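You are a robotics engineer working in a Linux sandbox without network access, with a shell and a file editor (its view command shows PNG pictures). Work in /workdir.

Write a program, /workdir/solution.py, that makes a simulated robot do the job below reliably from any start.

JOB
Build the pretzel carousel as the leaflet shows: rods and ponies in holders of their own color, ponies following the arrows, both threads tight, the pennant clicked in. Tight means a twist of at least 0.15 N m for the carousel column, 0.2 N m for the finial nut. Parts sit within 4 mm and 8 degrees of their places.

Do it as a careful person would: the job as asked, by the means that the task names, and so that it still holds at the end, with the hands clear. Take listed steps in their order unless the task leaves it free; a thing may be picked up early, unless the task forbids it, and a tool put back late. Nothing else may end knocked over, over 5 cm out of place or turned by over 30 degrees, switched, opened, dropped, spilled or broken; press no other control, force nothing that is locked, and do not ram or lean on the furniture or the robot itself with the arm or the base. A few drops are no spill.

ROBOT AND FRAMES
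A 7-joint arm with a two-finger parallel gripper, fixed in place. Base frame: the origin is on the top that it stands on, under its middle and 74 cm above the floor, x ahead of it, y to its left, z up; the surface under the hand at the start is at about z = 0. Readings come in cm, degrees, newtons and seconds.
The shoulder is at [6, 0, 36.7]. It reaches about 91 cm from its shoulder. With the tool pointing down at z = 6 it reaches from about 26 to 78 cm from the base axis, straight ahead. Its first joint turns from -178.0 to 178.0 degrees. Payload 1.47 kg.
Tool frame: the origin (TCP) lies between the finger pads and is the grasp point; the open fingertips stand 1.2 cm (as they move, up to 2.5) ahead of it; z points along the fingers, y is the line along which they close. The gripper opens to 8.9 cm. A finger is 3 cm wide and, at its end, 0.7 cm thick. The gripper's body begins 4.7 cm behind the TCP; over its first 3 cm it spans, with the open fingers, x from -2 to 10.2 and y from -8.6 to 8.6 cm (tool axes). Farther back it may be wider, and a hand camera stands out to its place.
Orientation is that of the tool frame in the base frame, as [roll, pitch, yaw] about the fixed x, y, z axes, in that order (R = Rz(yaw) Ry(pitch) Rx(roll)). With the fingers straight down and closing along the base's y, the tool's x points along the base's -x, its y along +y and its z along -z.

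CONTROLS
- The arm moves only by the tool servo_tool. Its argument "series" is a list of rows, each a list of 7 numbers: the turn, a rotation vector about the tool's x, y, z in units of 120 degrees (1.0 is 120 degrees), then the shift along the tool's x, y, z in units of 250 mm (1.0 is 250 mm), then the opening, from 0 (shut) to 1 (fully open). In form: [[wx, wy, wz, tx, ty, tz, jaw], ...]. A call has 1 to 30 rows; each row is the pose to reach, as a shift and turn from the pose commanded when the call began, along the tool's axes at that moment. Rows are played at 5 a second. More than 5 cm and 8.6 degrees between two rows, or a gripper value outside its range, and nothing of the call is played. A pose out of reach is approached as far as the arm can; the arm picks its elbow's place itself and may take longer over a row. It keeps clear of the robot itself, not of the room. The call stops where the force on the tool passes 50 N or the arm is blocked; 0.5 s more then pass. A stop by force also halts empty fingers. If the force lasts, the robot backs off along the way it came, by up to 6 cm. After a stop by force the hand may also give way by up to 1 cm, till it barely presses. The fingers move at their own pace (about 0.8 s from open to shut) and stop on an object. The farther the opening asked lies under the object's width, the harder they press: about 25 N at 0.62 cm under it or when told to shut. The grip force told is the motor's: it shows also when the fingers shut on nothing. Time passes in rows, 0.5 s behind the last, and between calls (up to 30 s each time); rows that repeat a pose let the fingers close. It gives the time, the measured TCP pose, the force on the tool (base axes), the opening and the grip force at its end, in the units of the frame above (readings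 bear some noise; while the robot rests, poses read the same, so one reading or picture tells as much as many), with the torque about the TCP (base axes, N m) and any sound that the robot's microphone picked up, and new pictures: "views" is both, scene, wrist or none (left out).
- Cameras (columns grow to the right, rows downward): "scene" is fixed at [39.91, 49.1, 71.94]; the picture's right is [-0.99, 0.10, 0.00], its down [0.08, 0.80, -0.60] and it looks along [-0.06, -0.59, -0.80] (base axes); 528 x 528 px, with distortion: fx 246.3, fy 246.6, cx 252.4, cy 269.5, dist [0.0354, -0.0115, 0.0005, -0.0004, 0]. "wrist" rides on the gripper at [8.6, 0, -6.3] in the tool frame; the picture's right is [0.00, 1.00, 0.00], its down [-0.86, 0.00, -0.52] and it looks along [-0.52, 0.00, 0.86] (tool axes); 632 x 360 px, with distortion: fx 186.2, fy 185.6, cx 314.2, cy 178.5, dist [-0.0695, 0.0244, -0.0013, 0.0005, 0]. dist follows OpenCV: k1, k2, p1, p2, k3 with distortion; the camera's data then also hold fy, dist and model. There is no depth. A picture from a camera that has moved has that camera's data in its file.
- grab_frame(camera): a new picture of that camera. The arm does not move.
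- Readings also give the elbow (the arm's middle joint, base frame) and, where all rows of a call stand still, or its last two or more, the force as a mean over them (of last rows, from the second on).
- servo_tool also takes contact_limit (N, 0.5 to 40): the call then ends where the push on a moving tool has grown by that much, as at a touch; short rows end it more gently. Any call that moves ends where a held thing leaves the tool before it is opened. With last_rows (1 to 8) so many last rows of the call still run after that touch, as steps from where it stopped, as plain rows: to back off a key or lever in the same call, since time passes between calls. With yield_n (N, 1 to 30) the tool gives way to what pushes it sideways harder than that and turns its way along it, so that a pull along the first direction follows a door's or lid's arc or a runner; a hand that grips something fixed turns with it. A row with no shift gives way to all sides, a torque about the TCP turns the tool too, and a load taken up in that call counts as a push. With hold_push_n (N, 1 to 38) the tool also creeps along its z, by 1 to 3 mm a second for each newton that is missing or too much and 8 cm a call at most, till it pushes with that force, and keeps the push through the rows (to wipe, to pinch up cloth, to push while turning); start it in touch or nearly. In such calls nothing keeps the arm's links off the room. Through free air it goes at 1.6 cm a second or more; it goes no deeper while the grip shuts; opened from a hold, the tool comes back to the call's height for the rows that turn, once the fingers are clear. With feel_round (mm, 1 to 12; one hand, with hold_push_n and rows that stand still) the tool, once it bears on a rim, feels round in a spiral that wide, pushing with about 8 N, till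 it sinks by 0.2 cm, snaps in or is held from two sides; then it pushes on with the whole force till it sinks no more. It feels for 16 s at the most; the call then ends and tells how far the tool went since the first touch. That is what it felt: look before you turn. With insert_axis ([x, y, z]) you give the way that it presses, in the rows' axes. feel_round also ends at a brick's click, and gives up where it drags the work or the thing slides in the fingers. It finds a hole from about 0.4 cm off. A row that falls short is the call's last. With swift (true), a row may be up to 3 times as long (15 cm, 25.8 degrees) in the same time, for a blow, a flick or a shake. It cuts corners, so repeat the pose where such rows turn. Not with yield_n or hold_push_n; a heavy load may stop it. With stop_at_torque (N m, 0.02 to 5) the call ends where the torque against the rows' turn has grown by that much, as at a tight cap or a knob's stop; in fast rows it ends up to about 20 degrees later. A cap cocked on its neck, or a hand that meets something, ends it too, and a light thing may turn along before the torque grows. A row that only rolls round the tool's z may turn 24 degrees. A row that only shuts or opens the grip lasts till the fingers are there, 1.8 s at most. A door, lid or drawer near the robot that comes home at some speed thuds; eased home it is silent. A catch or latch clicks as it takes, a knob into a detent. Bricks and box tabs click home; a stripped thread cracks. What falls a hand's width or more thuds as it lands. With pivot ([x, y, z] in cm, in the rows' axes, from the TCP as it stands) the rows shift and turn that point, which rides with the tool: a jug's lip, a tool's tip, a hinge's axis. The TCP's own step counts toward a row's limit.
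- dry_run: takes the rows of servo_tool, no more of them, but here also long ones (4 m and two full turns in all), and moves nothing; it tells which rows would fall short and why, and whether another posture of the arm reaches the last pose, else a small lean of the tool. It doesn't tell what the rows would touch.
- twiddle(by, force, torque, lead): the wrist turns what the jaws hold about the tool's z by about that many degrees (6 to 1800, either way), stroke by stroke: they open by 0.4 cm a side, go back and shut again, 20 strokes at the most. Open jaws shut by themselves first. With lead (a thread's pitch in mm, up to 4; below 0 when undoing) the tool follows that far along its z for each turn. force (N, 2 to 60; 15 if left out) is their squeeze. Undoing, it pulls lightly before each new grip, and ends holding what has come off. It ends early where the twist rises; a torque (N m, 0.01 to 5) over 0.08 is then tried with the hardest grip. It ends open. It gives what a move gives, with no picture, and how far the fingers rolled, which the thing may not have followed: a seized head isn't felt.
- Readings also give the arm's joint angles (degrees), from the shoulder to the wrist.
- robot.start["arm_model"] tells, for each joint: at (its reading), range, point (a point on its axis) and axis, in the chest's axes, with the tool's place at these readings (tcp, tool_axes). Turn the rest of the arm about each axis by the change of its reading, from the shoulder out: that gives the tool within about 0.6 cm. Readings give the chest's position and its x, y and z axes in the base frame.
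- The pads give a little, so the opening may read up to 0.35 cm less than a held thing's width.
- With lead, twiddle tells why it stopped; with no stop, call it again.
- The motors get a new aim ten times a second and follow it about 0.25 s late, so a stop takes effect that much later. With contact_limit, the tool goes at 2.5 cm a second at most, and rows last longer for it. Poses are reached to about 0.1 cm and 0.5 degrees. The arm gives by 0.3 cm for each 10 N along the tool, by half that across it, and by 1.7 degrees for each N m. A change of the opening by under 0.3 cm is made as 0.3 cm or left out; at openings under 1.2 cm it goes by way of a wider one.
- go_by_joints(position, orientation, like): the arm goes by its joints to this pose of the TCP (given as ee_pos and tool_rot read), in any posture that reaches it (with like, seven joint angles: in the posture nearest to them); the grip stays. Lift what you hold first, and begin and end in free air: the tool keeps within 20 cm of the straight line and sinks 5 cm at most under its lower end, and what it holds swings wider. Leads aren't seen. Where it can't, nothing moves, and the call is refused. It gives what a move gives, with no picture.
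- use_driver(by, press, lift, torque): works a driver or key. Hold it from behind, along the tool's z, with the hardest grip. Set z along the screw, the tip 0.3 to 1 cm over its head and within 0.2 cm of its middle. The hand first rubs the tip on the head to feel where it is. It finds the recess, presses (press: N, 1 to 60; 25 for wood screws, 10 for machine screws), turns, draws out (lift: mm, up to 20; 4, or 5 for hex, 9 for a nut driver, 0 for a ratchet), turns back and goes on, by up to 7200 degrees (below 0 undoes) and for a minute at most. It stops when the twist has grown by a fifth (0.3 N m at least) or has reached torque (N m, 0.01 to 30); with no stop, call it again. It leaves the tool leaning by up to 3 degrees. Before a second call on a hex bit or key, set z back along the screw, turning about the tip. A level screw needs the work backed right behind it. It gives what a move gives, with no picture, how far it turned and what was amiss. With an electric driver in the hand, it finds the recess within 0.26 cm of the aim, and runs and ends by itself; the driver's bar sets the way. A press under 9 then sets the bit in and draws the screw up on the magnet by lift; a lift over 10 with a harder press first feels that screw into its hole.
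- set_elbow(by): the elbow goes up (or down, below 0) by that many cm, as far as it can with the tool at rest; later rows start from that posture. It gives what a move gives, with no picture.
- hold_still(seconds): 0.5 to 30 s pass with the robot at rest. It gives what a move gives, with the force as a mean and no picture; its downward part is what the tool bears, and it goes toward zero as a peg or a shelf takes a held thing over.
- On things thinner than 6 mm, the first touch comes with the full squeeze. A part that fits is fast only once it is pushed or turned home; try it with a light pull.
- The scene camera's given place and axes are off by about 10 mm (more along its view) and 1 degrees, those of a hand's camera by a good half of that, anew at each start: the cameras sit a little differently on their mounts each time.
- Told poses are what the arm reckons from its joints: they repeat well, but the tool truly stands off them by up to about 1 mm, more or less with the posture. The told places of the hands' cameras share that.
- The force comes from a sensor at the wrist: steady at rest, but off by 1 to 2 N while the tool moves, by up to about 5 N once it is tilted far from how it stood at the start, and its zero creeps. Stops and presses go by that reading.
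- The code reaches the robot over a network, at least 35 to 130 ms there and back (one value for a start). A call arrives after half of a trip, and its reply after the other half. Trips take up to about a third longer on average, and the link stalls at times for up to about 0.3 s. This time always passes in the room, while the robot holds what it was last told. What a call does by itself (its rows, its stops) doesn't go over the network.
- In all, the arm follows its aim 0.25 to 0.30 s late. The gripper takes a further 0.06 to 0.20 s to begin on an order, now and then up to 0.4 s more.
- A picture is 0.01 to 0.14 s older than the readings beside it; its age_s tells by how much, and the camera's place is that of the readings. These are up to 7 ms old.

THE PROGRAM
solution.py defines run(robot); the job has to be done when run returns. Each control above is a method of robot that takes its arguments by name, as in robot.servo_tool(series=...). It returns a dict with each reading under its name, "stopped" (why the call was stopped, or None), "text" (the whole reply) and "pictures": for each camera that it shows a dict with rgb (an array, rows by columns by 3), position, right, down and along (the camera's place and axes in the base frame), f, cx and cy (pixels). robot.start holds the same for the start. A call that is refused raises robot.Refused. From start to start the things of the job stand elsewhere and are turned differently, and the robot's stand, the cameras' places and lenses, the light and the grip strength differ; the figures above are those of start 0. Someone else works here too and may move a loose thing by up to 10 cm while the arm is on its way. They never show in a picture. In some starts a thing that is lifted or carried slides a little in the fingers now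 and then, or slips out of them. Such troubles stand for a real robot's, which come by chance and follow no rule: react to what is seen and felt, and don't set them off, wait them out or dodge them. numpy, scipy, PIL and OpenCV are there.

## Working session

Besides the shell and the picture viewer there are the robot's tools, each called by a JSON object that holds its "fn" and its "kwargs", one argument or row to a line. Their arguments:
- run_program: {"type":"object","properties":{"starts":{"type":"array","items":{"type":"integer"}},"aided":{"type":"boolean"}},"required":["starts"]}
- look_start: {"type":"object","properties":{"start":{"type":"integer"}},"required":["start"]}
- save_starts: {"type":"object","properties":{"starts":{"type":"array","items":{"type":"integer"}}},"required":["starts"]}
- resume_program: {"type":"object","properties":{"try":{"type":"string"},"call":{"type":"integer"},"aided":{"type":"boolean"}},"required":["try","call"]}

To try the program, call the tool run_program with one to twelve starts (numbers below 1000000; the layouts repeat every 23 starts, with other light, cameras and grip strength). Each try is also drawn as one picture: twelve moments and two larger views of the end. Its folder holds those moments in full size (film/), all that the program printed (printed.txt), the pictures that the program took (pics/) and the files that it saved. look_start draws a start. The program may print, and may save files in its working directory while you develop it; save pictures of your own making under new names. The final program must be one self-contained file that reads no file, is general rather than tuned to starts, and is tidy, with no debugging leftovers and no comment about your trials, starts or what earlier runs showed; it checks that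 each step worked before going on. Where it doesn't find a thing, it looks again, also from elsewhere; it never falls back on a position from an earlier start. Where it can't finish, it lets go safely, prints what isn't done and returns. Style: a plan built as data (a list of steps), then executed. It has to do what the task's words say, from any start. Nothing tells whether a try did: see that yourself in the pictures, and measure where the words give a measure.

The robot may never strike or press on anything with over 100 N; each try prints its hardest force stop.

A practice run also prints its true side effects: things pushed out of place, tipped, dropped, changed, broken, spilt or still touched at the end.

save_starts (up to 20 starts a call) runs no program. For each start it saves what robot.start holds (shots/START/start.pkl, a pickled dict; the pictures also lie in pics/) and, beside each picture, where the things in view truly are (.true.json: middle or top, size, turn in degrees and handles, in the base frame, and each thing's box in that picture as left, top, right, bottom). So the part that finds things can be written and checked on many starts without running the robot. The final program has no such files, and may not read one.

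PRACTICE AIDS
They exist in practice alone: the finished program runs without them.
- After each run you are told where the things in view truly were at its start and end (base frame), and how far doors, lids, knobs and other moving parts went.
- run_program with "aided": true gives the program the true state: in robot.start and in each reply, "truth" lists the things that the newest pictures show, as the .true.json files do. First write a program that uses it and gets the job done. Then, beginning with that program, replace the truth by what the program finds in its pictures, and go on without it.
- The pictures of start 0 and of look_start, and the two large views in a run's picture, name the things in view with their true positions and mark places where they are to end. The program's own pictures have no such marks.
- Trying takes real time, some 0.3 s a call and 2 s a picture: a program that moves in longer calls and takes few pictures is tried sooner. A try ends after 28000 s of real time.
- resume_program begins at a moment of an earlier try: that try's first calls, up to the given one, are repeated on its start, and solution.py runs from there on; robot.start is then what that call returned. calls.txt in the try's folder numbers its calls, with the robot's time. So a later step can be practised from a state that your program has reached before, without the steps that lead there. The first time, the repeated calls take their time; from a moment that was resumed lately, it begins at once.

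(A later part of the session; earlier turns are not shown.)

```bash
cd /workdir && cat src/g_fit.py src/h_search.py src/e_things.py 2>/dev/null; grep -n "class Thing" -A 150 lib.py | sed -n 1,150p | head -10; grep -l "class Thing" src/*
```

```text
# ---------------------------------------------------------------- things and where they sit

# A place for a thing: 'turns' are the yaws that fit as well, 'lift' is how far above it the thing is free,
# 'depth' how far it goes in below the last rim that could hold it up, 'spins' whether the hand turns round there,
# 'guide' a loose plate that it passes on the way in.
Seat = collections.namedtuple("Seat", "host pose turns lift depth spins rest guide",
                              defaults=(ROUND, 1.0, 1.2, False, "upright", None))


class Thing:
    """Something on the table. Its pose is kept relative to its host, so it follows whatever it stands in."""

    def __init__(self, name, shape, colour=None, berths=()):
        self.name, self.shape, self.colour, self.berths = name, shape, colour, berths
        self.host, self.local, self.seat, self.guests, self.marks = None, np.eye(4), None, [], []
        self.rest = next(iter(shape.rests))

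    def __str__(self):
        return f"{self.colour} {self.name}" if self.colour else self.name

    @property
    def T(self):
        return self.host.T @ self.local if self.host else self.local

    @property
    def held(self):
        return self.host.held if isinstance(self.host, Thing) else self.host is not None

    def put(self, local, host=None, rest="upright", seat=None):
        if self.host:
            self.host.guests.remove(self)
        if host:
            host.guests.append(self)
        self.host, self.local, self.rest, self.seat = host, local, rest, seat
        return self

    def settle(self, seat, turn=0.0):
        return self.put(seat.pose @ flat(0, 0, turn), seat.host, seat.rest, seat)

    def lay(self, T, seats=()):
        """Takes a pose in which the thing was seen: in one of the seats, or else loose and named by its nearest rest."""
        for seat in seats:
            D = inv(seat_pose(seat)) @ T
            if norm(D[:2, 3]) < 0.45 and -1 < D[2, 3] < 0.45 and D[2, 2] > math.cos(math.radians(10)):
                aligned = seat.turns is ROUND or any(abs(wrap(yaw_of(D) - turn)) < 6 for turn in seat.turns)
                return self.put(inv(seat.host.T) @ T, seat.host, "upright", seat if aligned else seat._replace())
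        spun = [T @ flat(0, 0, turn) for turn in (range(360) if self.shape.turns is ROUND else (0,))]
        name, T = max(itertools.product(self.shape.rests, spun), key=lambda way: self.shape.rests[way[0]].pose[2, :3] @ way[1][2, :3])
        on_top = T[2, 3] > self.shape.rests[name].pose[2, 3] + 0.3
        return self.put(T, None, name, Seat(None, T, lift=3.0) if on_top else None)

    def grips(self):
        """The grips for the way it lies; all that it has where it lies askew."""
        rests = self.shape.rests
        askew = rests[self.rest].pose[2, :3] @ self.T[2, :3] < math.cos(math.radians(10))
        return [grip for name in (rests if askew else [self.rest]) for grip in rests[name].grips]

    def painted(self, spots):
        """Coloured spots of its shape as (colour, points in the base frame)."""
        return [(self.colour if colour == "own" else colour, apply(self.T, P)) for colour, P in spots]

    def root(self):
        return self.host.root() if isinstance(self.host, Thing) else self

    def family(self):
        return [self] + [member for guest in self.guests for member in guest.family()]

    def blocks(self):
        return self.shape.blocks.moved(self.T)


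def bulk(things):
    return sum((thing.blocks() for thing in things), Blocks())


@contextlib.contextmanager
def in_thought(things):
    """Lets things be moved in the scene, and puts them back afterwards."""
    before = [(thing.local, thing.host, thing.rest, thing.seat) for thing in things]
    try:
        yield
    finally:
        for thing, state in zip(things, before):
            thing.put(*state)


def seat_pose(seat, turn=0.0):
    return (seat.host.T if seat.host else np.eye(4)) @ seat.pose @ flat(0, 0, turn)


class Scene:
    """The table and the things on it, as last seen."""

    def __init__(self, table):
        self.table, self.things, self.explored = table, [], False

    def others(self, things=()):
        return [thing for thing in self.things if thing not in things and not thing.held]

    def vacant(self, seats, thing):
        """Those of the seats that are free for a thing."""
        return [seat for seat in seats if not any(norm((other.T - seat_pose(seat))[:3, 3]) < 1
                                                  for other in self.others([thing, seat.host]))]

    def obstacles(self, without=()):
        return self.table.room + self.table.top + (bulk(self.others(without)) if self.explored else self.table.unexplored)

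    def spots(self, thing, shoulder, rest="upright", apart=8):
        """Seats on the bare table: roomy ones at a handy distance from the arm first."""
        P = apply(self.table.T, grid(*(np.arange(-h, h, 2.0) for h in self.table.half)).reshape(-1, 3))
        balls = moved_balls(thing.shape.rests[rest].pose, thing.shape.balls)
        middle = (balls.min(axis=0) + balls.max(axis=0))[:2] / 2
        size = (np.linalg.norm(balls[:, :2] - middle, axis=1) + balls[:, 3]).max()
        blocks = self.table.room + bulk(self.others(thing.family()))
        foot, waist, head = (blocks.nearest(P + z * UP) for z in (1, 8, 20))
        foot = np.minimum(foot, waist) - size
        cost = (((np.linalg.norm((P - shoulder)[:, :2], axis=1) - 44) / 12) ** 2 + 4 * np.maximum(0, 1 - head / 26)
                + 1.5 * np.maximum(0, 1 - foot / 8) + np.linalg.norm(P - thing.T[:3, 3], axis=1) / 50)
        cost[(foot < 1.5) | (self.table.inset(P) < size + 3)] = np.inf
        while np.isfinite(cost.min()):
            p = P[np.argmin(cost)]
            cost[np.linalg.norm(P - p, axis=1) < apart] = np.inf
            if rest == "upright":
                yield Seat(None, flat(*p[:2], yaw_of(thing.T)))
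                continue
            for yaw in heading(p - shoulder) + np.array([70, -70]):
                yield Seat(None, flat(*p[:2], yaw) @ flat(*-middle) @ thing.shape.rests[rest].pose, (0,), rest=rest)


# ---------------------------------------------------------------- fitting outlines to pictures

def seen_outline(things, view, hiders):
    """Points on the things' outlines that the view should show, their pixels and the outline's normals there."""
    rows = []
    for thing in things:
        for solid in thing.shape.solids:
            W = thing.T @ solid.T
            r = solid.outline(apply(inv(W), view.eye))
            rows.append(np.c_[apply(W, r[:, :3]), r[:, 3:6] @ W[:3, :3].T, r[:, 6:] @ W[:3, :3].T])
    rows = np.concatenate(rows)
    rows = rows[view.inside(view.project(rows[:, :3]), 5)]
    for blocks, grow in ((bulk(things), -0.06), (hiders, 0.1), (view.gripper if things[0].held else view.hand, 0.15)):
        rows = rows[~blocks.hides(view.eye, rows[:, :3], grow)]
    P, along = rows[:, :3], rows[:, 3:6] / np.linalg.norm(rows[:, 3:6], axis=1, keepdims=True)
    uv = view.project(P)
    tangent = view.project(P + 0.01 * along) - uv
    normal = tangent[:, ::-1] * (-1, 1) / (np.linalg.norm(tangent, axis=1, keepdims=True) + 1e-12)
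    outward = ((view.project(P + 0.01 * rows[:, 6:]) - uv) * normal).sum(axis=1, keepdims=True)
    return P, uv, normal * np.sign(outward)


def edge_offsets(view, uv, normal, radius):
    """Pixels along each normal to the nearest clear edge, or nan. A wide search heeds only where the table begins."""
    steps = np.arange(-radius - 1, radius + 1.01, 0.25)
    line = sample(view.likeness("table") if radius > 6 else view.smooth, uv[:, None] + normal[:, None] * steps[:, None])
    change, steps = line[:, 8:] - line[:, :-8], steps[4:-4]
    contrast = 50 * change if radius > 6 else np.linalg.norm(change, axis=2)
    peaks = np.zeros(contrast.shape, bool)
    peaks[:, 2:-2] = (contrast[:, 2:-2] >= contrast[:, 1:-3]) & (contrast[:, 2:-2] > contrast[:, 3:-1])
    k = np.clip(np.argmax(peaks * contrast * np.exp(-0.5 * (steps / radius) ** 2), axis=1), 2, len(steps) - 3)
    i = np.arange(len(k))
    a, b, c = contrast[i, k - 2], contrast[i, k], contrast[i, k + 2]
    offset = steps[k] + 0.5 * np.clip(0.5 * (a - c) / np.minimum(a - 2 * b + c, -1e-6), -1, 1)
    return np.where(peaks[i, k] & (b > 14), offset, np.nan)


class Fit:
    """A thing whose pose is to be fitted: 'spread' tells how far it may be off along and about the axes of the frame
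    'about', and 'focus' is a point near which the outline counts most."""

    def __init__(self, thing, scene, spread, about=None, focus=None):
        self.thing, self.spread, self.focus = thing, np.maximum(spread, 1e-4), focus
        self.members = [member for member in thing.family() if norm((member.T - thing.T)[:2, 3]) < 0.5]
        self.hiders = STAND + bulk(scene.others(self.members))
        self.about, self.before = frame(thing.T[:3, 3]) if about is None else about, thing.T
        self.count, self.match = 0, 0.0

    def weights(self, P):
        return np.ones(len(P)) if self.focus is None else 0.3 + 3 * np.exp(-((P - self.focus) ** 2).sum(axis=1) / 12)

    def set(self, x):
        T = self.about @ twist(x) @ inv(self.about) @ self.before
        self.thing.local = inv(self.thing.host.T) @ T if self.thing.host else T


def slopes(T, P, pull):
    """Change of the pixel offsets with a shift (cm) and a turn (degrees) in the frame T."""
    pull = pull @ T[:3, :3]
    return np.c_[pull, np.cross(apply(inv(T), P), pull) * math.pi / 180]


def adjust(fits, views, radii=(5, 3, 2, 1.5), mount=None):
    """Moves the things till their outlines lie on the pictures' edges; with 'mount' also the camera on its bracket."""
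    spread = np.concatenate([fit.spread for fit in fits] + [np.full(6, 1e-4 if mount is None else 0.7)])
    x = np.zeros(len(spread))
    for radius in radii:
        A, b, heed, owner = [], [], [], []
        for (k, fit), view in itertools.product(enumerate(fits), views):
            P, uv, normal = seen_outline(fit.members, view, fit.hiders)
            pull = np.stack([((view.project(P + 0.01 * e) - uv) * normal).sum(axis=1) * 100 for e in np.eye(3)], axis=1)
            J = np.zeros((len(P), len(x)))
            J[:, 6 * k:6 * k + 6], J[:, -6:] = slopes(fit.about @ twist(x[6 * k:6 * k + 6]), P, pull), -slopes(view.T, P, pull)
            A.append(J)
            b.append(edge_offsets(view, uv, normal, radius))
            heed.append(fit.weights(P))
            owner.append(np.full(len(P), k))
        A, b, heed, owner = map(np.concatenate, (A, b, heed, owner))
        found, b, step = np.isfinite(b), np.nan_to_num(b), np.zeros(len(x))
        for scale in np.maximum(0.35, 0.6 * radius * 0.7 ** np.arange(10)):
            weight = 2 * heed * found / (1 + ((b - A @ step) / scale / 1.5) ** 2) ** 2
            step = np.linalg.solve((A.T * weight) @ A + np.diag(spread ** -2), (A.T * weight) @ b - x / spread ** 2)
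        close = found & (np.abs(b - A @ step) < 0.8)
        x += step
        for k, fit in enumerate(fits):
            fit.set(x[6 * k:6 * k + 6])
            fit.count = int((owner == k).sum())
            fit.match = close[owner == k].sum() / max(fit.count, 1)
        for view in views if mount is not None else ():
            view.T = view.told @ mount @ twist(x[-6:])
    return None if mount is None else mount @ twist(x[-6:])


# ---------------------------------------------------------------- finding things by their colours

CELL = 0.5
BORDER = 70


def colour_spots(things):
    """The things' coloured points that show from above, in groups of one colour (base frame)."""
    spots = collections.defaultdict(list)
    for thing in things:
        cover = bulk(other for other in things if other is not thing)
        for k, (colour, P) in enumerate(thing.painted(thing.shape.spots + thing.marks)):
            shown = ~cover.hides(thing.T[:3, 3] + 500 * UP, P + 0.3 * UP)
            if shown.any() and not (colour == "green" and thing.host):
                spots[colour, thing.name, k].append(P[shown])
    return [(key[0], np.concatenate(P)) for key, P in spots.items()]


def tones_at(P, views, hiders):
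    """The tones of those points that the views show."""
    seen = []
    for view in views:
        uv = view.project(P)
        seen.append(sample(view.tone, uv[view.inside(uv) & ~(hiders + view.hand).hides(view.eye, P, 0.1)]))
    return np.concatenate(seen)


def agreement(colour, P, views, hiders):
    """Mean likeness of points to a colour; the less the views show of them, the nearer to a half."""
    likeness = likenesses(tones_at(P, views, hiders))[colour]
    return (likeness.sum() + 0.25) / (len(likeness) + 0.5)


def clear_of(hiders, view):
    """A picture that is 1 where the view shows neither the hand nor the hiders."""
    rows, columns = view.rgb.shape[:2]
    rays = view.rays(grid(np.arange(2, columns, 4), np.arange(2, rows, 4))[..., :2])
    ends = view.eye + rays * (view.eye[2] / np.maximum(-rays[:, 2:], 0.2))
    hidden = (view.hand + hiders).hides(view.eye, ends, 0.4).reshape(-1, len(range(2, rows, 4))).T
    return cv2.resize(1 - hidden.astype(np.float32), (columns, rows))


def tumbled_poses(thing, views, hiders, places):
    """Poses, any way up and at any of the places, that bring the thing's coloured points onto their colours."""
    clear, rng = [clear_of(hiders, view) for view in views], np.random.default_rng(0)
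    middle = np.concatenate([P for _, P in thing.shape.body]).mean(axis=0)
    groups = [(P - middle, [shown * view.likeness(colour) + 0.25 * (1 - shown) for view, shown in zip(views, clear)])
              for (colour, _), (_, P) in zip(thing.painted(thing.shape.body), thing.shape.body)]

    def agreeing(P, pictures):
        pixels = (view.project(P) for view in views)
        seen = [np.where(view.inside(uv), sample(picture, uv), 0.25).mean(axis=-1) for view, picture, uv in zip(views, pictures, pixels)]
        return np.log(0.1 + np.array(seen)).mean(axis=0)

    def score(p, turns):
        spread = [p[:, None] + P @ turns.as_matrix().transpose(0, 2, 1) for P, _ in groups]
        return sum(len(P[0]) * (agreeing(P, pictures) + np.minimum(0, P[..., 2].min(axis=1))) for P, (_, pictures) in zip(spread, groups))

    seeds = places[np.argsort(-agreeing(places[:, None], groups[0][1]))[:60]]
    p, turns = rng.choice(seeds, 12000) + rng.normal(0, 0.7, (12000, 3)), Rotation.from_quat(rng.normal(size=(12000, 4)))
    best = np.argsort(-score(p, turns))[:120]
    for scale in (0.5, 0.35, 0.25, 0.15, 0.1):
        best = np.repeat(best, 30)
        jolt = rng.normal(0, scale, (len(best), 6)) * (np.arange(len(best)) % 30 > 0)[:, None]
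        p, turns = p[best] + jolt[:, :3], Rotation.from_rotvec(0.5 * jolt[:, 3:]) * turns[best]
        scores = score(p, turns)
        best = np.arange(0, len(p), 30) + scores.reshape(-1, 30).argmax(axis=1)
    poses, body = [], np.concatenate([P for _, P in thing.shape.body])
    for k in best[np.argsort(-scores[best])]:
        T = frame(p[k], turns[int(k)].as_matrix()) @ frame(-middle)
        if all(np.abs(apply(T, body) - apply(other, body)).max() > 1 for other in poses):
            poses.append(T)
    return poses[:10]


class Chart:
    """What several views show over the table, as layers of colour at any height."""

    def __init__(self, table, views, hiders):
        self.table, self.views = table, views
        self.places = apply(table.T, grid(*(np.arange(-h, h, CELL) for h in table.half)))
        self.layers = {("inside", 0): np.pad(np.ones(self.places.shape[:2], np.float32), BORDER)}
        self.clear = [clear_of(hiders, view) for view in views]

    def layer(self, colour, z):
        if (colour, z) not in self.layers:
            total, weight = 0.02, 0.1
            for view, clear in zip(self.views, self.clear):
                uv = view.project(self.places + z * UP)
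                shown = view.inside(uv) * sample(clear, uv)
                total, weight = total + shown * sample(view.likeness(colour), uv), weight + shown
            self.layers[colour, z] = np.pad((total / weight).astype(np.float32), BORDER, constant_values=0.2)
        return self.layers[colour, z]

    def scores(self, spots, yaw):
        """How well the spots, turned by yaw, fit with their origin at each place on the table."""
        rows, columns = self.places.shape[:2]
        score = 1.0
        for colour, P, floor in spots:
            total = np.zeros((rows, columns), np.float32)
            for (i, j, _), z in zip(np.round(P @ rot("z", yaw).T / CELL).astype(int) + BORDER, np.round(P[:, 2] * 2) / 2):
                total += self.layer(colour, z)[i:i + rows, j:j + columns]
            score = score * (floor + (1.03 - floor) * total / len(P))
        return score ** (1 / len(spots))

    def search(self, thing, rest, taken, near=(0, 0, 0), reach=np.inf):
        """The best (score, pose) for a thing that lies that way off the taken blocks, and any rival turned about."""
        before, thing.local = thing.local, thing.shape.rests[rest].pose
        spots, blocks = [(colour, P, 0.03) for colour, P in colour_spots(thing.family())], thing.blocks()
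        thing.local = before
        around = grid(np.arange(-23, 23, 0.4), np.arange(-23, 23, 0.4)).reshape(-1, 3)
        around = around[np.abs(np.minimum(blocks.nearest(around + 0.4 * UP), blocks.nearest(around + 1.2 * UP)) - 1.2) < 0.2]
        spots.append(("table", around[np.argsort(np.arctan2(around[:, 1], around[:, 0]))][::max(1, len(around) // 28)], 0.28))
        allowed = taken.nearest(self.places.reshape(-1, 3) + 0.8 * UP).reshape(self.places.shape[:2]) > 0.3
        allowed &= np.linalg.norm((self.places - near)[..., :2], axis=-1) < reach
        period = 360 if rest != "upright" or thing.marks or thing.guests else 360 / len(thing.shape.turns)
        count = math.ceil(math.radians(period) * max(np.abs(P[:, :2]).max() for _, P, _ in spots) / 0.8)
        found = []
        for yaw in np.arange(count) * period / count:
            score = self.scores(spots, yaw) * allowed
            k = np.unravel_index(np.argmax(score), score.shape)
            found.append((score[k], flat(*self.places[k][:2], yaw_of(self.table.T) + yaw) @ thing.shape.rests[rest].pose))
        found.sort(key=first, reverse=True)
        rivals = [result for result in found if result[0] > 0.75 * found[0][0] and turn_between(result[1], found[0][1]) > 100]
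        return found[:1] + rivals[:1]


806:class Thing:
807-    """Something on the table. Its pose is kept relative to its host, so it follows whatever it stands in."""
808-
809-    def __init__(self, name, shape, colour=None, berths=()):
810-        self.name, self.shape, self.colour, self.berths = name, shape, colour, berths
811-        self.host, self.local, self.seat, self.guests, self.marks = None, np.eye(4), None, [], []
812-        self.rest = next(iter(shape.rests))
813-
814-    def __str__(self):
815-        return f"{self.colour} {self.name}" if self.colour else self.name
src/g_fit.py
```

```bash
cd /workdir && cat src/i_motion.py; cat devrun.py; cat dv.py; cat lg.py ctx.py ed.py
```

```text
# ---------------------------------------------------------------- postures and routes

BRANCHES = [(0, 0), (30, 0), (-30, 0), (60, 0), (-60, 0), (85, 0), (-85, 0), (30, 1), (-30, 1), (60, 1), (-60, 1)]
LEAST_SLACK = np.array([8, 8, 8, 3.5, 10, 12, 12])
WRIST_BEND = 145.0
FOLD_MARGIN = 1.8
ARM_MARGIN = 2.5
TRAVEL_MARGIN = 2.2


def padded(balls, margin):
    return balls + (0, 0, 0, margin)


def hand_balls(width, load=np.zeros((0, 4))):
    return np.r_[finger_balls(width), palm_balls(width), load]


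class Motion:
    """Finds postures and routes that keep the arm, and the balls that ride on its tool, off given blocks.
    All margins are scaled by 'caution'."""

    def __init__(self, start):
        self.kin, self.caution = Kinematics(start), 1.0
        self.kin.limits[5, 1] = min(self.kin.limits[5, 1], WRIST_BEND)

    def fold(self, Q):
        """How far the forearm and the wrist are from meeting the upper arm."""
        P, upper, outer = arm_centres(self.kin.links(Q)), ARM_LINKS == 1, ARM_LINKS >= 4
        apart = ARM_BALLS[upper, 3:] + ARM_BALLS[outer, 3] + np.where(ARM_LINKS[outer] == 4, 1.3, 4.3)
        return (np.linalg.norm(P[:, upper, None] - P[:, None, outer], axis=3) - apart).min(axis=(1, 2))

    def within_limits(self, Q):
        return (self.kin.slack(Q) > LEAST_SLACK * self.caution).all(axis=-1) & (self.fold(Q) > FOLD_MARGIN * self.caution)

    def strain(self, Q):
        """Cost of postures: near a limit or a singularity the arm is apt to swing its elbow."""
        tight = np.maximum(0, 1 - np.c_[self.kin.slack(Q) / LEAST_SLACK, self.fold(Q) / FOLD_MARGIN] / 3).sum(axis=-1)
        return (2.5 * tight + np.abs(Q[..., 2]) / 45 + 1.2 * (np.abs(Q[..., 4]) > 100)
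                + 1.5 * np.maximum(0, 1 - np.abs(Q[..., 5]) / 20) + 2 * np.maximum(0, 1 - Q[..., 3] / 40))

    def postures(self, goals):
        """For each goal, its postures as (strain, joints), the easiest first."""
        found = [[] for _ in goals]
        for roll, flip in BRANCHES if len(goals) else ():
            Q, ok = self.kin.solve(goals, roll, flip)
            strain = self.strain(Q)
            for k in np.flatnonzero(ok & self.within_limits(Q)):
                found[k].append((strain[k], Q[k]))
        return [sorted(options, key=first) for options in found]

    def spare(self, q, riders, blocks):
        """Room to spare in one posture; below 0 something is too near."""
        links = self.kin.links(q[None])[0]
        arm = np.c_[arm_centres(links), ARM_BALLS[:, 3]]
        riders = moved_balls(links[6] @ self.kin.tool, riders)
        trunk, outer = arm[ARM_LINKS <= 2], np.r_[arm[ARM_LINKS == 5], riders[::3]]
        own = (np.linalg.norm(trunk[:, None, :3] - outer[:, :3], axis=2) - trunk[:, 3:] - outer[:, 3]).min()
        own = min(own - 1.0, self.fold(q[None])[0] - 0.5)
        return min(blocks.gap(padded(arm[ARM_LINKS > 0], ARM_MARGIN * max(self.caution, 0.8))), blocks.gap(riders), own)

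    def swing(self, a, b):
        """Postures on the way from a to b, close enough to miss nothing between them."""
        n = math.ceil(np.abs(b - a) @ (0.8, 0.8, 0.5, 0.6, 0.35, 0.35, 0.15) / 1.5) + 1
        return np.linspace(a, b, n + 1)

    def route(self, a, b, riders, blocks):
        """Postures to pass on the way from a to b, b included; None where there is no way."""
        riders = padded(riders, TRAVEL_MARGIN - 0.4)
        floors = {0: min(0, self.spare(a, riders, blocks) - 0.2), 1: min(0, self.spare(b, riders, blocks) - 0.2)}
        nodes = np.array([a, b] + self.vias(a, b, riders, blocks))
        cost = np.linalg.norm((nodes[:, None] - nodes) * (1, 1, 0.6, 0.8, 0.6, 0.6, 0.4), axis=2) + 25
        free = set()
        for _ in range(150):
            _, before = dijkstra(cost, indices=1, return_predecessors=True)
            if before[0] < 0:
                return None
            path = [0]
            while path[-1] != 1:
                path.append(before[path[-1]])
            for i, j in zip(path, path[1:]):
                if (i, j) not in free:
                    Q = self.swing(nodes[i], nodes[j])
                    floor = np.linspace(floors.get(i, 0), floors.get(j, 0), len(Q))
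                    order = np.random.default_rng(0).permutation(len(Q))
                    if any(self.spare(Q[k], riders, blocks) < floor[k] for k in order):
                        cost[i, j] = cost[j, i] = np.inf
                        break
                    free.add((i, j))
            else:
                return list(nodes[path[1:]])
        return None

    def vias(self, a, b, riders, blocks):
        """Free postures that a route may use: both ends raised or drawn in, and some scattered between them."""
        seeds, goals = [], []
        for q in (a, b, (a + b) / 2):
            T = self.kin.forward(q)[0]
            out = (T[:3, 3] - self.kin.shoulder) * (1, 1, 0)
            for rise, pull in itertools.product((6, 13, 22, 32), (0, 0.6)):
                seeds.append(q)
                goals.append(shifted(T, rise * UP + pull * (42 / norm(out) - 1) * out))
        Q, ok = self.kin.refine(seeds, np.array(goals), 25)
        Q = Q[ok]
        if len(Q):
            rng = np.random.default_rng(1)
            mixes = np.where(rng.random((60, 7)) < 0.5, Q[rng.integers(len(Q), size=60)], Q[rng.integers(len(Q), size=60)])
            Q = np.r_[Q, mixes + rng.normal(0, 12, (60, 7))]
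        return [q for q in Q[(self.kin.slack(Q) > 3).all(axis=1)] if self.spare(q, riders, blocks) > 0.3]

    def legs(self, a, b):
        """The swing from a to b, cut into legs over which the tool stays near a straight line."""
        P = self.kin.forward(np.linspace(a, b, 9))[:, :3, 3]
        astray = np.linalg.norm(P - np.linspace(P[0], P[-1], 9), axis=1).max()
        if astray < 14 and P[:, 2].min() > min(P[0, 2], P[-1, 2]) - 3:
            return [b]
        return self.legs(a, (a + b) / 2) + self.legs((a + b) / 2, b)

    def along(self, q, poses):
        """Postures that follow poses from q, as far as the arm can without a jump."""
        Q, ok = self.kin.refine(np.tile(q, (len(poses), 1)), np.array(poses), 25)
        ok &= self.within_limits(Q) & (np.abs(np.diff(np.r_[[q], Q], axis=0)).max(axis=1) < 14)
        return Q[:np.argmin(np.r_[ok, False])]


# development: runs lib's job with logging of calls and fits
import sys; sys.path.insert(0,'/workdir')
import lib, dev, pickle, numpy as np, builtins, traceback, time, resource
from lib import *
SH={k:v for k,v in vars(lib).items() if isinstance(v,Shape)}
class Pk(pickle.Pickler):
    def persistent_id(s,o):
        if isinstance(o,Shape): return [k for k,v in SH.items() if v is o][0]
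        if isinstance(o,dev.Spy): return 'robot'
def save(o,path): Pk(open(path,'wb')).dump(o)
def load(path,robot=None):
    class Up(pickle.Unpickler):
        def persistent_load(s,k): return robot if k=='robot' else SH[k]
    return Up(open(path,'rb')).load()
def room(t):
    x,y=t.half; far=-np.sign(inv(t.T)[1,3]); b=STAND+box(-x,x,far*y,far*(y+80),-10,TALLEST,t.T)
    for s in(-1,1): b+=box(s*(x-2),s*(x+80),-200,200,-10,200,t.T)
    return b
def err(t,T,truth):
    c=[x for x in (truth or []) if x['name'].split()[-1]==t.name.split()[-1] and (not t.colour or t.colour in x['name'])]
    if not c: return ''
    b=t.shape.balls; mid=apply(T,((b[:,:3]-b[:,3:]).min(0)+(b[:,:3]+b[:,3:]).max(0))/2*(0,0,1)); x=min(c,key=lambda x:norm(mid-x['centre']))
    return '| at %s err %s tilt %s'%(x['centre'],np.round(mid-x['centre'],2),x['tilt'])
def main(robot,resume=None,drops=None):
    pickle.dump(dict(robot.start),open('start.pkl','wb'))
    r=dev.Spy(robot); P=dev.P; t0=time.time()
    def pr(*a):
        P('##',*a,'[%.0fs]'%(time.time()-t0)); builtins.print(*a)
    lib.print=pr
    adj=lib.adjust
    def adjust(fits,views,*a,**k):
        B=[f.thing.T for f in fits]; out=adj(fits,views,*a,**k)
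        if len(fits)==1 and getattr(r,'busy',0):
            f=fits[0]; t=f.thing; D=inv(f.about)@t.T@inv(B[0])@f.about; e=''
            c=[x for x in (r.truth or []) if x['name'].split()[-1]==t.name.split()[-1]]
            if c:
                mid=apply(t.T,(t.shape.balls[:,:3].min(0)+t.shape.balls[:,:3].max(0))/2*(0,0,1)); x=min(c,key=lambda x:norm(mid-x['centre']))
                e='| err %s z0 %.1f/%.1f tilt %s'%(np.round(mid-x['centre'],2)[:2],t.T[2,3],x['foot_top_z'][0],x['tilt'])
                if t.shape in(BASE,GUIDE,PONY): e+=' dyaw %.1f'%wrap(yaw_of(t.T)-x['yaw'],60)
            P('   fit',t,'HELD' if t.held else '','n%d m%.2f'%(f.count,f.match),np.round(D[:3,3],2),np.round(Rotation.from_matrix(D[:3,:3]).as_rotvec(degrees=True),1),e)
        return out
    lib.adjust=adjust
    prep=Job.prepare
    def prepare(s):
        if resume:
            j=load(resume,r); s.__dict__.update(j.__dict__); s.arm.reading=robot.start; r.calls=int(resume.split('job')[-1].split('.')[0])
            s.scene.table.room=room(s.scene.table)
        else: prep(s)
        r.busy=1; r.job=s; pr('prepared')
    Job.prepare=prepare
    co=Job.carry_out
    def carry_out(s,step):
        save(s,'job%04d.pkl'%r.calls); return co(s,step)
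    Job.carry_out=carry_out
    lik=Eyes.likeliest
    def likeliest(s,thing,views,seats,reach):
        r.busy=0; save((s,thing,seats,reach,list(range(r.n-len(views),r.n))),'loc%04d.pkl'%r.calls); out=lik(s,thing,views,seats,reach); r.busy=1
        P('   locate',thing,len(views),'conv %.2f'%out[0],'tilt %.0f'%np.degrees(np.arccos(np.clip(out[1][2,2],-1,1))),err(thing,out[1],r.truth)); return out
    Eyes.likeliest=likeliest
    if drops:
        rng=np.random.default_rng(int(abs(robot.start['pictures']['scene']['position'][0])*1000)); tk=Hands.take; cd=Hands.come_down; wd=Hands.withdraw; seen=set()
        def let(h,t):
            P('## DROP',t,np.round(t.T[:3,3],1)); w=h.arm.asked_width; h.arm.set_jaws(h.grip.width+1.0); h.arm.play([np.zeros(6)]*2); h.arm.set_jaws(w)
        def withdraw(h):
            t=next(iter(h.arm.guests),None)
            if t and id(t) not in seen:
                seen.add(id(t))
                if rng.random()<drops.get(t.name,0):
                    h.arm.slide(shifted(h.arm.T,rng.uniform(*drops['h'])*UP)); let(h,t)
            wd(h)
        Hands.withdraw=withdraw
    if resume: Job.__init__=lambda s,robot:None
    call=Arm.call
    def call2(s,control,asked=None,**k):
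        out=call(s,control,asked,**k)
        if asked is not None and not out['stopped']: r.errs.append((control,len(k.get('series',[])),untwist(inv(asked)@s.T),(s.T-asked)[:3,3]))
        return out
    Arm.call=call2; r.errs=[]
    look=Eyes.look
    def look2(s):
        v=look(s)
        rd=s.arm.reading; s.arm.reading={k:x for k,x in rd.items() if k not in('pictures','truth')}
        save(s,'s%03d.pkl'%(r.n-1)); s.arm.reading=rd; return v
    Eyes.look=look2
    try: lib.run(r)
    except Exception: P(traceback.format_exc()); raise
    finally: pickle.dump(r.errs,open('errs.pkl','wb')); P('## end real %.0fs cpu %.0fs mem %d'%(time.time()-t0,time.process_time(),resource.getrusage(0).ru_maxrss/1024))
import sys; sys.path.insert(0,'/workdir')
import pickle,glob,time
from lib import *
import geo
np.set_printoptions(precision=2,suppress=True,linewidth=170)
def rpy(r): return Rotation.from_euler('xyz',r,degrees=True).as_matrix()
def pview(path,mount=np.eye(4)):
    p=pickle.load(open(path,'rb')); v=View(p,mount,hand_blocks(p['w']).moved(frame(p['ee_pos'],rpy(p['tool_rot'])))); v.pic=p; return v
def rdir(run,st=''): return sorted(glob.glob(f'/workdir/runs/{run}_start{st or "*"}'))
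def true_things(truth):
    out=[]
    for t in truth:
        n=t['name']; c=np.array(t['centre']); z0=t['foot_top_z'][0]
        sh={'base':BASE,'guide':GUIDE,'rod':ROD,'pony':PONY,'canopy':CANOPY,'column':COLUMN,'nut':NUT}.get(n.split()[-1])
        if sh is None: continue
        th=Thing(n,sh,n.split()[0] if sh in(ROD,PONY) else None)
        if sh is COLUMN and t['tilt']>45: th.put(flat(c[0],c[1],t['yaw'])@flat(-8.54,0)@sh.rests['lying'].pose)
        else: th.put(flat(c[0],c[1],t['yaw'],z0))
        out.append(th)
    return out
def overlay(things,v,size=400,hiders=Blocks(),pad=8,label=''):
    P,uv,n=seen_outline(things,v,hiders)
    if not len(uv): return np.zeros((size,size,3),np.uint8)
    m=(uv.min(0)+uv.max(0))/2; h=np.ptp(uv,axis=0).max()/2+pad; k=size/2/h
    M=np.array([[k,0,size/2-k*m[0]],[0,k,size/2-k*m[1]]])
    im=cv2.warpAffine(v.rgb.astype(np.uint8)[:,:,::-1],M,(size,size),flags=cv2.INTER_CUBIC)
    for q in uv: cv2.circle(im,tuple(np.round((M@[*q,1])*16).astype(int)),14,(0,0,255),-1,cv2.LINE_AA,4)
    cv2.putText(im,label,(3,14),0,.5,(0,255,255))
    return im
def sheet(ims,c=4):
    ims=list(ims)
    while len(ims)%c: ims.append(ims[0]*0)
    cv2.imwrite('/workdir/v/a.png',np.vstack([np.hstack(ims[i:i+c]) for i in range(0,len(ims),c)]))
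def true_holders(th):
    rods=[t for t in th if t.shape is ROD]; pk=np.mean([t.T[:3,3] for t in rods if t.colour=='pink'],0); wh=np.mean([t.T[:3,3] for t in rods if t.colour=='white'],0)
    c=(pk+wh)/2+(wh-pk)/11.4*(-1.9); rack=Thing('rack',RACK).put(flat(c[0],c[1],heading(pk-wh)-90))
    po=[t for t in th if t.shape is PONY]; c=np.mean([t.T[:3,3] for t in po],0); tray=Thing('tray',TRAY).put(flat(c[0],c[1],yaw_of(po[0].T)))
    return rack,tray
def full_truth(st):
    T=geo.truth(st%23); o={}
    for t in T: o[(t['name'],tuple(np.round(t['centre'],0)))]=t
    return list(o.values())
import sys,re,glob
d=sorted(glob.glob('/workdir/runs/%s_start%s'%tuple(sys.argv[1].split(':'))))[0]
L=open(d+'/log.txt').read().split('\n'); a=int(sys.argv[2]); b=int(sys.argv[3]); on=False
for l in L:
    m=re.match(r'(\d+) ',l)
    if m: on=a<=int(m.group(1))<=b
    if on:
        l=re.sub(r"\{'contact_limit': ([\d.]+)\}",r'c\1',l); l=re.sub(r' t [\d.]+','',l); l=l.replace(', ',',').replace('servo ','')
        if 'v' not in sys.argv[4:]: l=re.sub(r' T \[.*?\]','',l)
        if 'q' not in sys.argv[4:]: l=re.sub(r' q \[.*?\]| dq3 -?0','',l)
        if 'mean force' in l: l=re.sub(r"'mean force: \[.*?\]',?",'',l)
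        if l.strip() not in('','[]'): print(re.sub(' +',' ',l)[:230])
import sys,re,glob
# ctx.py run:start pattern occurrence before after
d=sorted(glob.glob('/workdir/runs/%s_start%s'%tuple(sys.argv[1].split(':'))))[0]
L=open(d+'/log.txt').read().split('\n'); I=[i for i,l in enumerate(L) if re.search(sys.argv[2],l)]; i=I[int(sys.argv[3])]
P=''
for l in L[max(0,i-int(sys.argv[4])):i+int(sys.argv[5])+1]:
    l=re.sub(r"\{'contact_limit': ([\d.]+)\}",r'c\1',l); l=re.sub(r' t [\d.]+','',l); l=l.replace(', ',',').replace('servo ','').replace("['stopped in ",'[').replace('go_by','go')
    if 'v' not in sys.argv[6:]: l=re.sub(r' T \[.*?\]','',l)
    if 'q' not in sys.argv[6:]: l=re.sub(r' q \[.*?\]| dq3 -?\d\b| dq \d\b','',l)
    l=re.sub(r"'mean force: \[.*?\]',?",'',l); l=re.sub(r'-?0\.0\b|-0\. ','0 ',l)
    if ' HELD ' in l and ' HELD ' in P: continue
    P=l
    if re.match(r'\d+ pic',l): print(l.split()[-1],end=''); continue
    if l.strip() not in('','[]'): print(re.sub(' +',' ',l)[:200])
def sub(path, a, b, n=1):
    path='/workdir/src/'+path if not path.startswith('/') else path
    s=open(path).read(); assert a in s,(path,a); open(path,'w').write(s.replace(a,b,n))
def between(path, a, b, new):
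    path='/workdir/src/'+path
    s=open(path).read(); i=s.index(a); j=s.index(b,i) if b else len(s); open(path,'w').write(s[:i]+new+s[j:])
```

```bash
cd /workdir && for d in runs/033_start* runs/036_start4; do echo $d $(ls $d | sed 's/[0-9]//g' | sort | uniq -c | tr -s ' \n' ' '); done; du -sh runs; df -h . | tail -1; cat dev.py; cat t_hand2.py
```

```text
runs/033_start1 16 job.pkl 100 loc.pkl 1 log.txt 517 p.pkl 1 printed.txt 517 s.pkl 1 solution.py 1 start.pkl
runs/033_start16 1 calls.txt 1 errs.pkl 1 film.png 18 job.pkl 7 loc.pkl 1 log.txt 122 p.pkl 1 printed.txt 122 s.pkl 1 solution.py 1 start.pkl
runs/033_start19 1 calls.txt 1 errs.pkl 1 film.png 22 job.pkl 1 log.txt 124 p.pkl 1 printed.txt 124 s.pkl 1 solution.py 1 start.pkl
runs/033_start2 1 calls.txt 1 errs.pkl 1 film.png 26 job.pkl 9 loc.pkl 1 log.txt 172 p.pkl 1 printed.txt 172 s.pkl 1 solution.py 1 start.pkl
runs/033_start22 1 calls.txt 1 errs.pkl 1 film.png 23 job.pkl 7 loc.pkl 1 log.txt 146 p.pkl 1 printed.txt 146 s.pkl 1 solution.py 1 start.pkl
runs/033_start3 1 calls.txt 1 errs.pkl 1 film.png 21 job.pkl 4 loc.pkl 1 log.txt 143 p.pkl 1 printed.txt 143 s.pkl 1 solution.py 1 start.pkl
runs/033_start4 1 calls.txt 1 errs.pkl 1 film.png 26 job.pkl 8 loc.pkl 1 log.txt 188 p.pkl 1 printed.txt 188 s.pkl 1 solution.py 1 start.pkl
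runs/033_start5 1 calls.txt 1 film.png 10 job.pkl 39 loc.pkl 1 log.txt 237 p.pkl 1 printed.txt 237 s.pkl 1 solution.py 1 start.pkl
runs/036_start4 1 calls.txt 1 film.png 1 log.txt 105 p.pkl 1 printed.txt 1 solution.py
3.3G	runs
/dev/vda        252G  4.8G   77G   6% /
# development wrapper: logs every call and keeps every picture
import sys; sys.path.insert(0,'/workdir')
import pickle, time, numpy as np
SKIP=('time','ee_pos','tool_rot','contact_force','torque','gripper_width','gripper_force','joint angles','elbow','chest position','chest axes',"joints allow a turn about the tool's z of",'stops so far','mean force','hardest press of base, trunk or arm so far')
def P(*a):
    with open('log.txt','a') as f: print(*a,file=f)
class Spy:
    def __init__(s,r): s.r=r; s.start=r.start; s.Refused=r.Refused; s.last=r.start; s.n=0; s.calls=0; s.truth=None
    def __getattr__(s,name):
        def f(**k):
            s.calls+=1
            try: l=getattr(s.r,name)(**k)
            except s.Refused as e: s.calls-=1; P(s.calls,name,'REFUSED',e,{a:np.round(b,1).tolist() for a,b in k.items() if a in('position','orientation','like')}); raise
            if name=='grab_frame':
                d=dict(l['pictures'][k['camera']]); d.update(ee_pos=s.last['ee_pos'],tool_rot=s.last['tool_rot'],w=s.last['gripper_width'],q=s.last['joint angles'],truth=l.get('truth'))
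                s.truth=l.get('truth'); pickle.dump(d,open('p%03d.pkl'%s.n,'wb')); P(s.calls,'pic p%03d'%s.n); s.n+=1
                return l
            o={a:(np.round(b,2).tolist() if not isinstance(b,str) else b) for a,b in k.items() if a not in('series','views','position','orientation','like')}
            q=np.array(l['joint angles']); ex=''
            if 'like' in k: ex='dq %.0f'%np.abs(q-k['like']).max()
            elif 'series' in k: ex='n%d d%.2f dq3 %.0f'%(len(k['series']),25*np.linalg.norm(k['series'][-1][3:6]),q[2]-s.last['joint angles'][2])
            P(s.calls,name[:5],o or '',ex,'t',l['time'],l['ee_pos'],l['tool_rot'],'F',l['contact_force'],'T',l['torque'],'w',l['gripper_width'],'q',[round(x) for x in q])
            t=[x for x in l['text'].split('\n') if x.split(':')[0] not in SKIP]
            if t: P('   ',[x.replace('the force on the tool changed by as much as was asked','TOUCH').split('; the commanded')[0] for x in t])
            s.last=l
            return l
        return f
from dv import *
import devrun,os,copy
def mount_of(st):
    d=(rdir('033',st)+rdir('032',st))[0]; return devrun.load(sorted(glob.glob(d+'/s[0-9]*.pkl'))[-1])
if not os.path.exists('hand2.pkl'):
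    C=[]
    for d in rdir('033'):
        loc=None
        for f in sorted(glob.glob(d+'/s[0-9]*.pkl')):
            e=devrun.load(f); t=next(iter(e.arm.guests),None)
            if not t or t.shape is not PONY: loc=None; continue
            if loc is None: loc=t.local
            if e.arm.width>5 and t.T[2,2]>.8: C.append((d,int(f[-7:-4]),loc,t.colour,e.mount))
    for d in rdir('034')+rdir('036')+rdir('035'):
        m=mount_of(d.split('start')[1]).mount; loc=None; keep=0
        for f in sorted(glob.glob(d+'/p[0-9]*.pkl')):
            p=pickle.load(open(f,'rb')); H=frame(p['ee_pos'],rpy(p['tool_rot']))
            x=[x for x in p['truth'] if 'pony' in x['name'] and norm(x['centre']-H[:3,3])<3]
            if not(5<p['w']<5.4 and x): loc=None; continue
            x=x[0]
            if loc is None and x['tilt']<2: loc=inv(H)@flat(*x['centre'][:2],x['yaw'],x['centre'][2]-3); keep=0
            if loc is not None and (x['tilt']>2 or norm(apply(H@loc,(0,0,3))-x['centre'])>.3): C.append((d,int(f[-7:-4]),loc,x['name'].split()[0],m))
    pickle.dump(C,open('hand2.pkl','wb'))
C=pickle.load(open('hand2.pkl','rb'))
E0=devrun.load(rdir('033','3')[0]+'/s062.pkl'); E0.scene.things=[]
def run(c):
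    d,n,loc,col,m=c; v=pview(d+'/p%03d.pkl'%n,m); p=v.pic; e=E0; e.arm.reading=dict(ee_pos=p['ee_pos'],tool_rot=p['tool_rot'],gripper_width=p['w'])
    t=e.arm.guests[0]; t.local=loc; t.colour=col; T0=t.T
    x=[x for x in p['truth'] if col+' pony'==x['name'] and norm(x['centre']-e.arm.T[:3,3])<4]
    if not x: return None
    x=x[0]; e.track_in_hand(t,[v]); T=t.T
    err=(apply(T,(0,0,3))-x['centre'])@T[:3,:3]; tilt=np.degrees(np.arccos(min(1,T[2,2])))
    return err,tilt,x['tilt'],Rotation.from_matrix(T0[:3,:3].T@T[:3,:3]).as_rotvec(degrees=True),v,t
if __name__=='__main__':
    R=[];t0=time.time();ims=[]
    for c in C:
        r=run(c)
        if not r: continue
        R.append((*r[0],r[1]-r[2],r[2]))
        if abs(r[1]-r[2])>2.5 or np.abs(r[0]).max()>0.35:
            print(c[0][-11:],c[1],r[0],'tilt %.0f/%d'%r[1:3],r[3].round(0)); ims.append(overlay([r[5]],r[4],250,label=c[0][-11:]+' %d'%c[1]))
    R=np.array(R); print(len(R),'%.2fs'%((time.time()-t0)/len(R)))
    for m in (R[:,4]<3,R[:,4]>=3): print(m.sum(),R[m].mean(0),R[m].std(0))
    if ims: sheet(ims[:20],5)
```

```bash
cd /workdir && for s in 5 19 22; do echo == $s; grep -n -i "refus" runs/033_start$s/log.txt | cut -c1-420 | head -5; done; echo; grep -h "^##" runs/033_start19/log.txt | cut -c1-200 | tail -14
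```

```text
== 5
132:98 go_by_joints REFUSED it found no way there; nothing moved {'position': [30.6, 34.6, 26.7], 'like': [74.5, -3.0, 0.0, 139.0, 122.4, -24.3, -94.2], 'orientation': [180.0, -36.0, 38.3]}
134:99 go_by_joints REFUSED it found no way there; nothing moved {'position': [30.6, 34.6, 26.7], 'like': [74.5, -3.0, 0.0, 139.0, 122.4, -24.3, -94.2], 'orientation': [180.0, -36.0, 38.3]}
403:276 go_by_joints REFUSED it found no way there; nothing moved {'position': [55.4, 9.0, 30.6], 'like': [41.4, -7.3, -29.1, 137.7, -39.5, 25.1, -55.7], 'orientation': [151.1, 11.4, 97.1]}
404:276 go_by_joints REFUSED it found no way there; nothing moved {'position': [55.0, -0.7, 21.1], 'like': [34.0, 6.8, -41.3, 141.0, -74.9, 2.1, -66.8], 'orientation': [162.8, 29.7, 130.7]}
== 19
401:276 go_by_joints REFUSED it found no way there; nothing moved {'position': [61.2, 28.2, 42.3], 'like': [49.5, 3.4, -18.7, 114.4, -53.5, 28.7, -46.0], 'orientation': [134.4, 21.3, 108.7]}
402:276 go_by_joints REFUSED it found no way there; nothing moved {'position': [56.8, 24.8, 33.7], 'like': [46.5, 2.4, -28.0, 125.7, -107.9, -0.7, -46.2], 'orientation': [151.8, 45.5, 161.4]}
405:278 go_by_joints REFUSED it found no way there; nothing moved {'position': [61.2, 28.2, 42.3], 'like': [49.5, 3.4, -18.7, 114.4, -53.5, 28.7, -46.0], 'orientation': [134.4, 21.3, 108.7]}
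558:368 go_by_joints REFUSED it found no way there; nothing moved {'position': [60.3, 14.1, 42.4], 'like': [20.2, -6.9, -2.3, 123.2, -32.0, 31.0, -62.5], 'orientation': [142.4, 12.8, 98.9]}
559:368 go_by_joints REFUSED it found no way there; nothing moved {'position': [60.6, 4.1, 32.5], 'like': [11.1, -0.8, -14.4, 134.6, -72.8, -0.1, -1.5], 'orientation': [135.0, -11.5, 75.7]}
== 22
493:329 go_by_joints REFUSED it found no way there; nothing moved {'position': [16.6, -24.9, 15.1], 'like': [-63.9, -21.5, 0.0, 175.9, 94.9, 13.9, 59.7], 'orientation': [180.0, 30.0, 144.7]}
495:330 go_by_joints REFUSED it found no way there; nothing moved {'position': [16.6, -24.9, 15.1], 'like': [-63.9, -21.5, 0.0, 175.9, 94.9, 13.9, 59.7], 'orientation': [180.0, 30.0, 144.7]}
497:331 go_by_joints REFUSED it found no way there; nothing moved {'position': [16.6, -24.9, 15.1], 'like': [-63.9, -21.5, 0.0, 175.9, 94.9, 13.9, 59.7], 'orientation': [180.0, 30.0, 144.7]}
499:332 go_by_joints REFUSED it found no way there; nothing moved {'position': [16.6, -24.9, 15.1], 'like': [-63.9, -21.5, 0.0, 175.9, 94.9, 13.9, 59.7], 'orientation': [180.0, 30.0, 144.7]}
500:## seat the yellow pony: go_by_joints was refused: it found no way there; nothing moved [772s]

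## done: seat the purple pony [637s]
## done: seat the yellow pony [675s]
## done: seat the blue pony [717s]
## done: seat the yellow pony [810s]
## seat the blue pony: go_by_joints was refused: it found no way there; nothing moved [815s]
## seat the blue pony: go_by_joints was refused: it found no way there; nothing moved [821s]
## done: seat the blue pony [910s]
## done: look over the base [920s]
## done: seat the canopy [963s]
## screw on the finial nut: the finial nut took a twist of only 0.00 N m [1351s]
## screw on the finial nut: the arm was stopped on its way: the force on the tool passed its limit at 62 N (the readings are from after the stop); the commanded pose is now the measured one [1356s]
## done: screw on the finial nut [1426s]
## done: click in the pennant [1731s]
## end real 1731s cpu 82s mem 209
```

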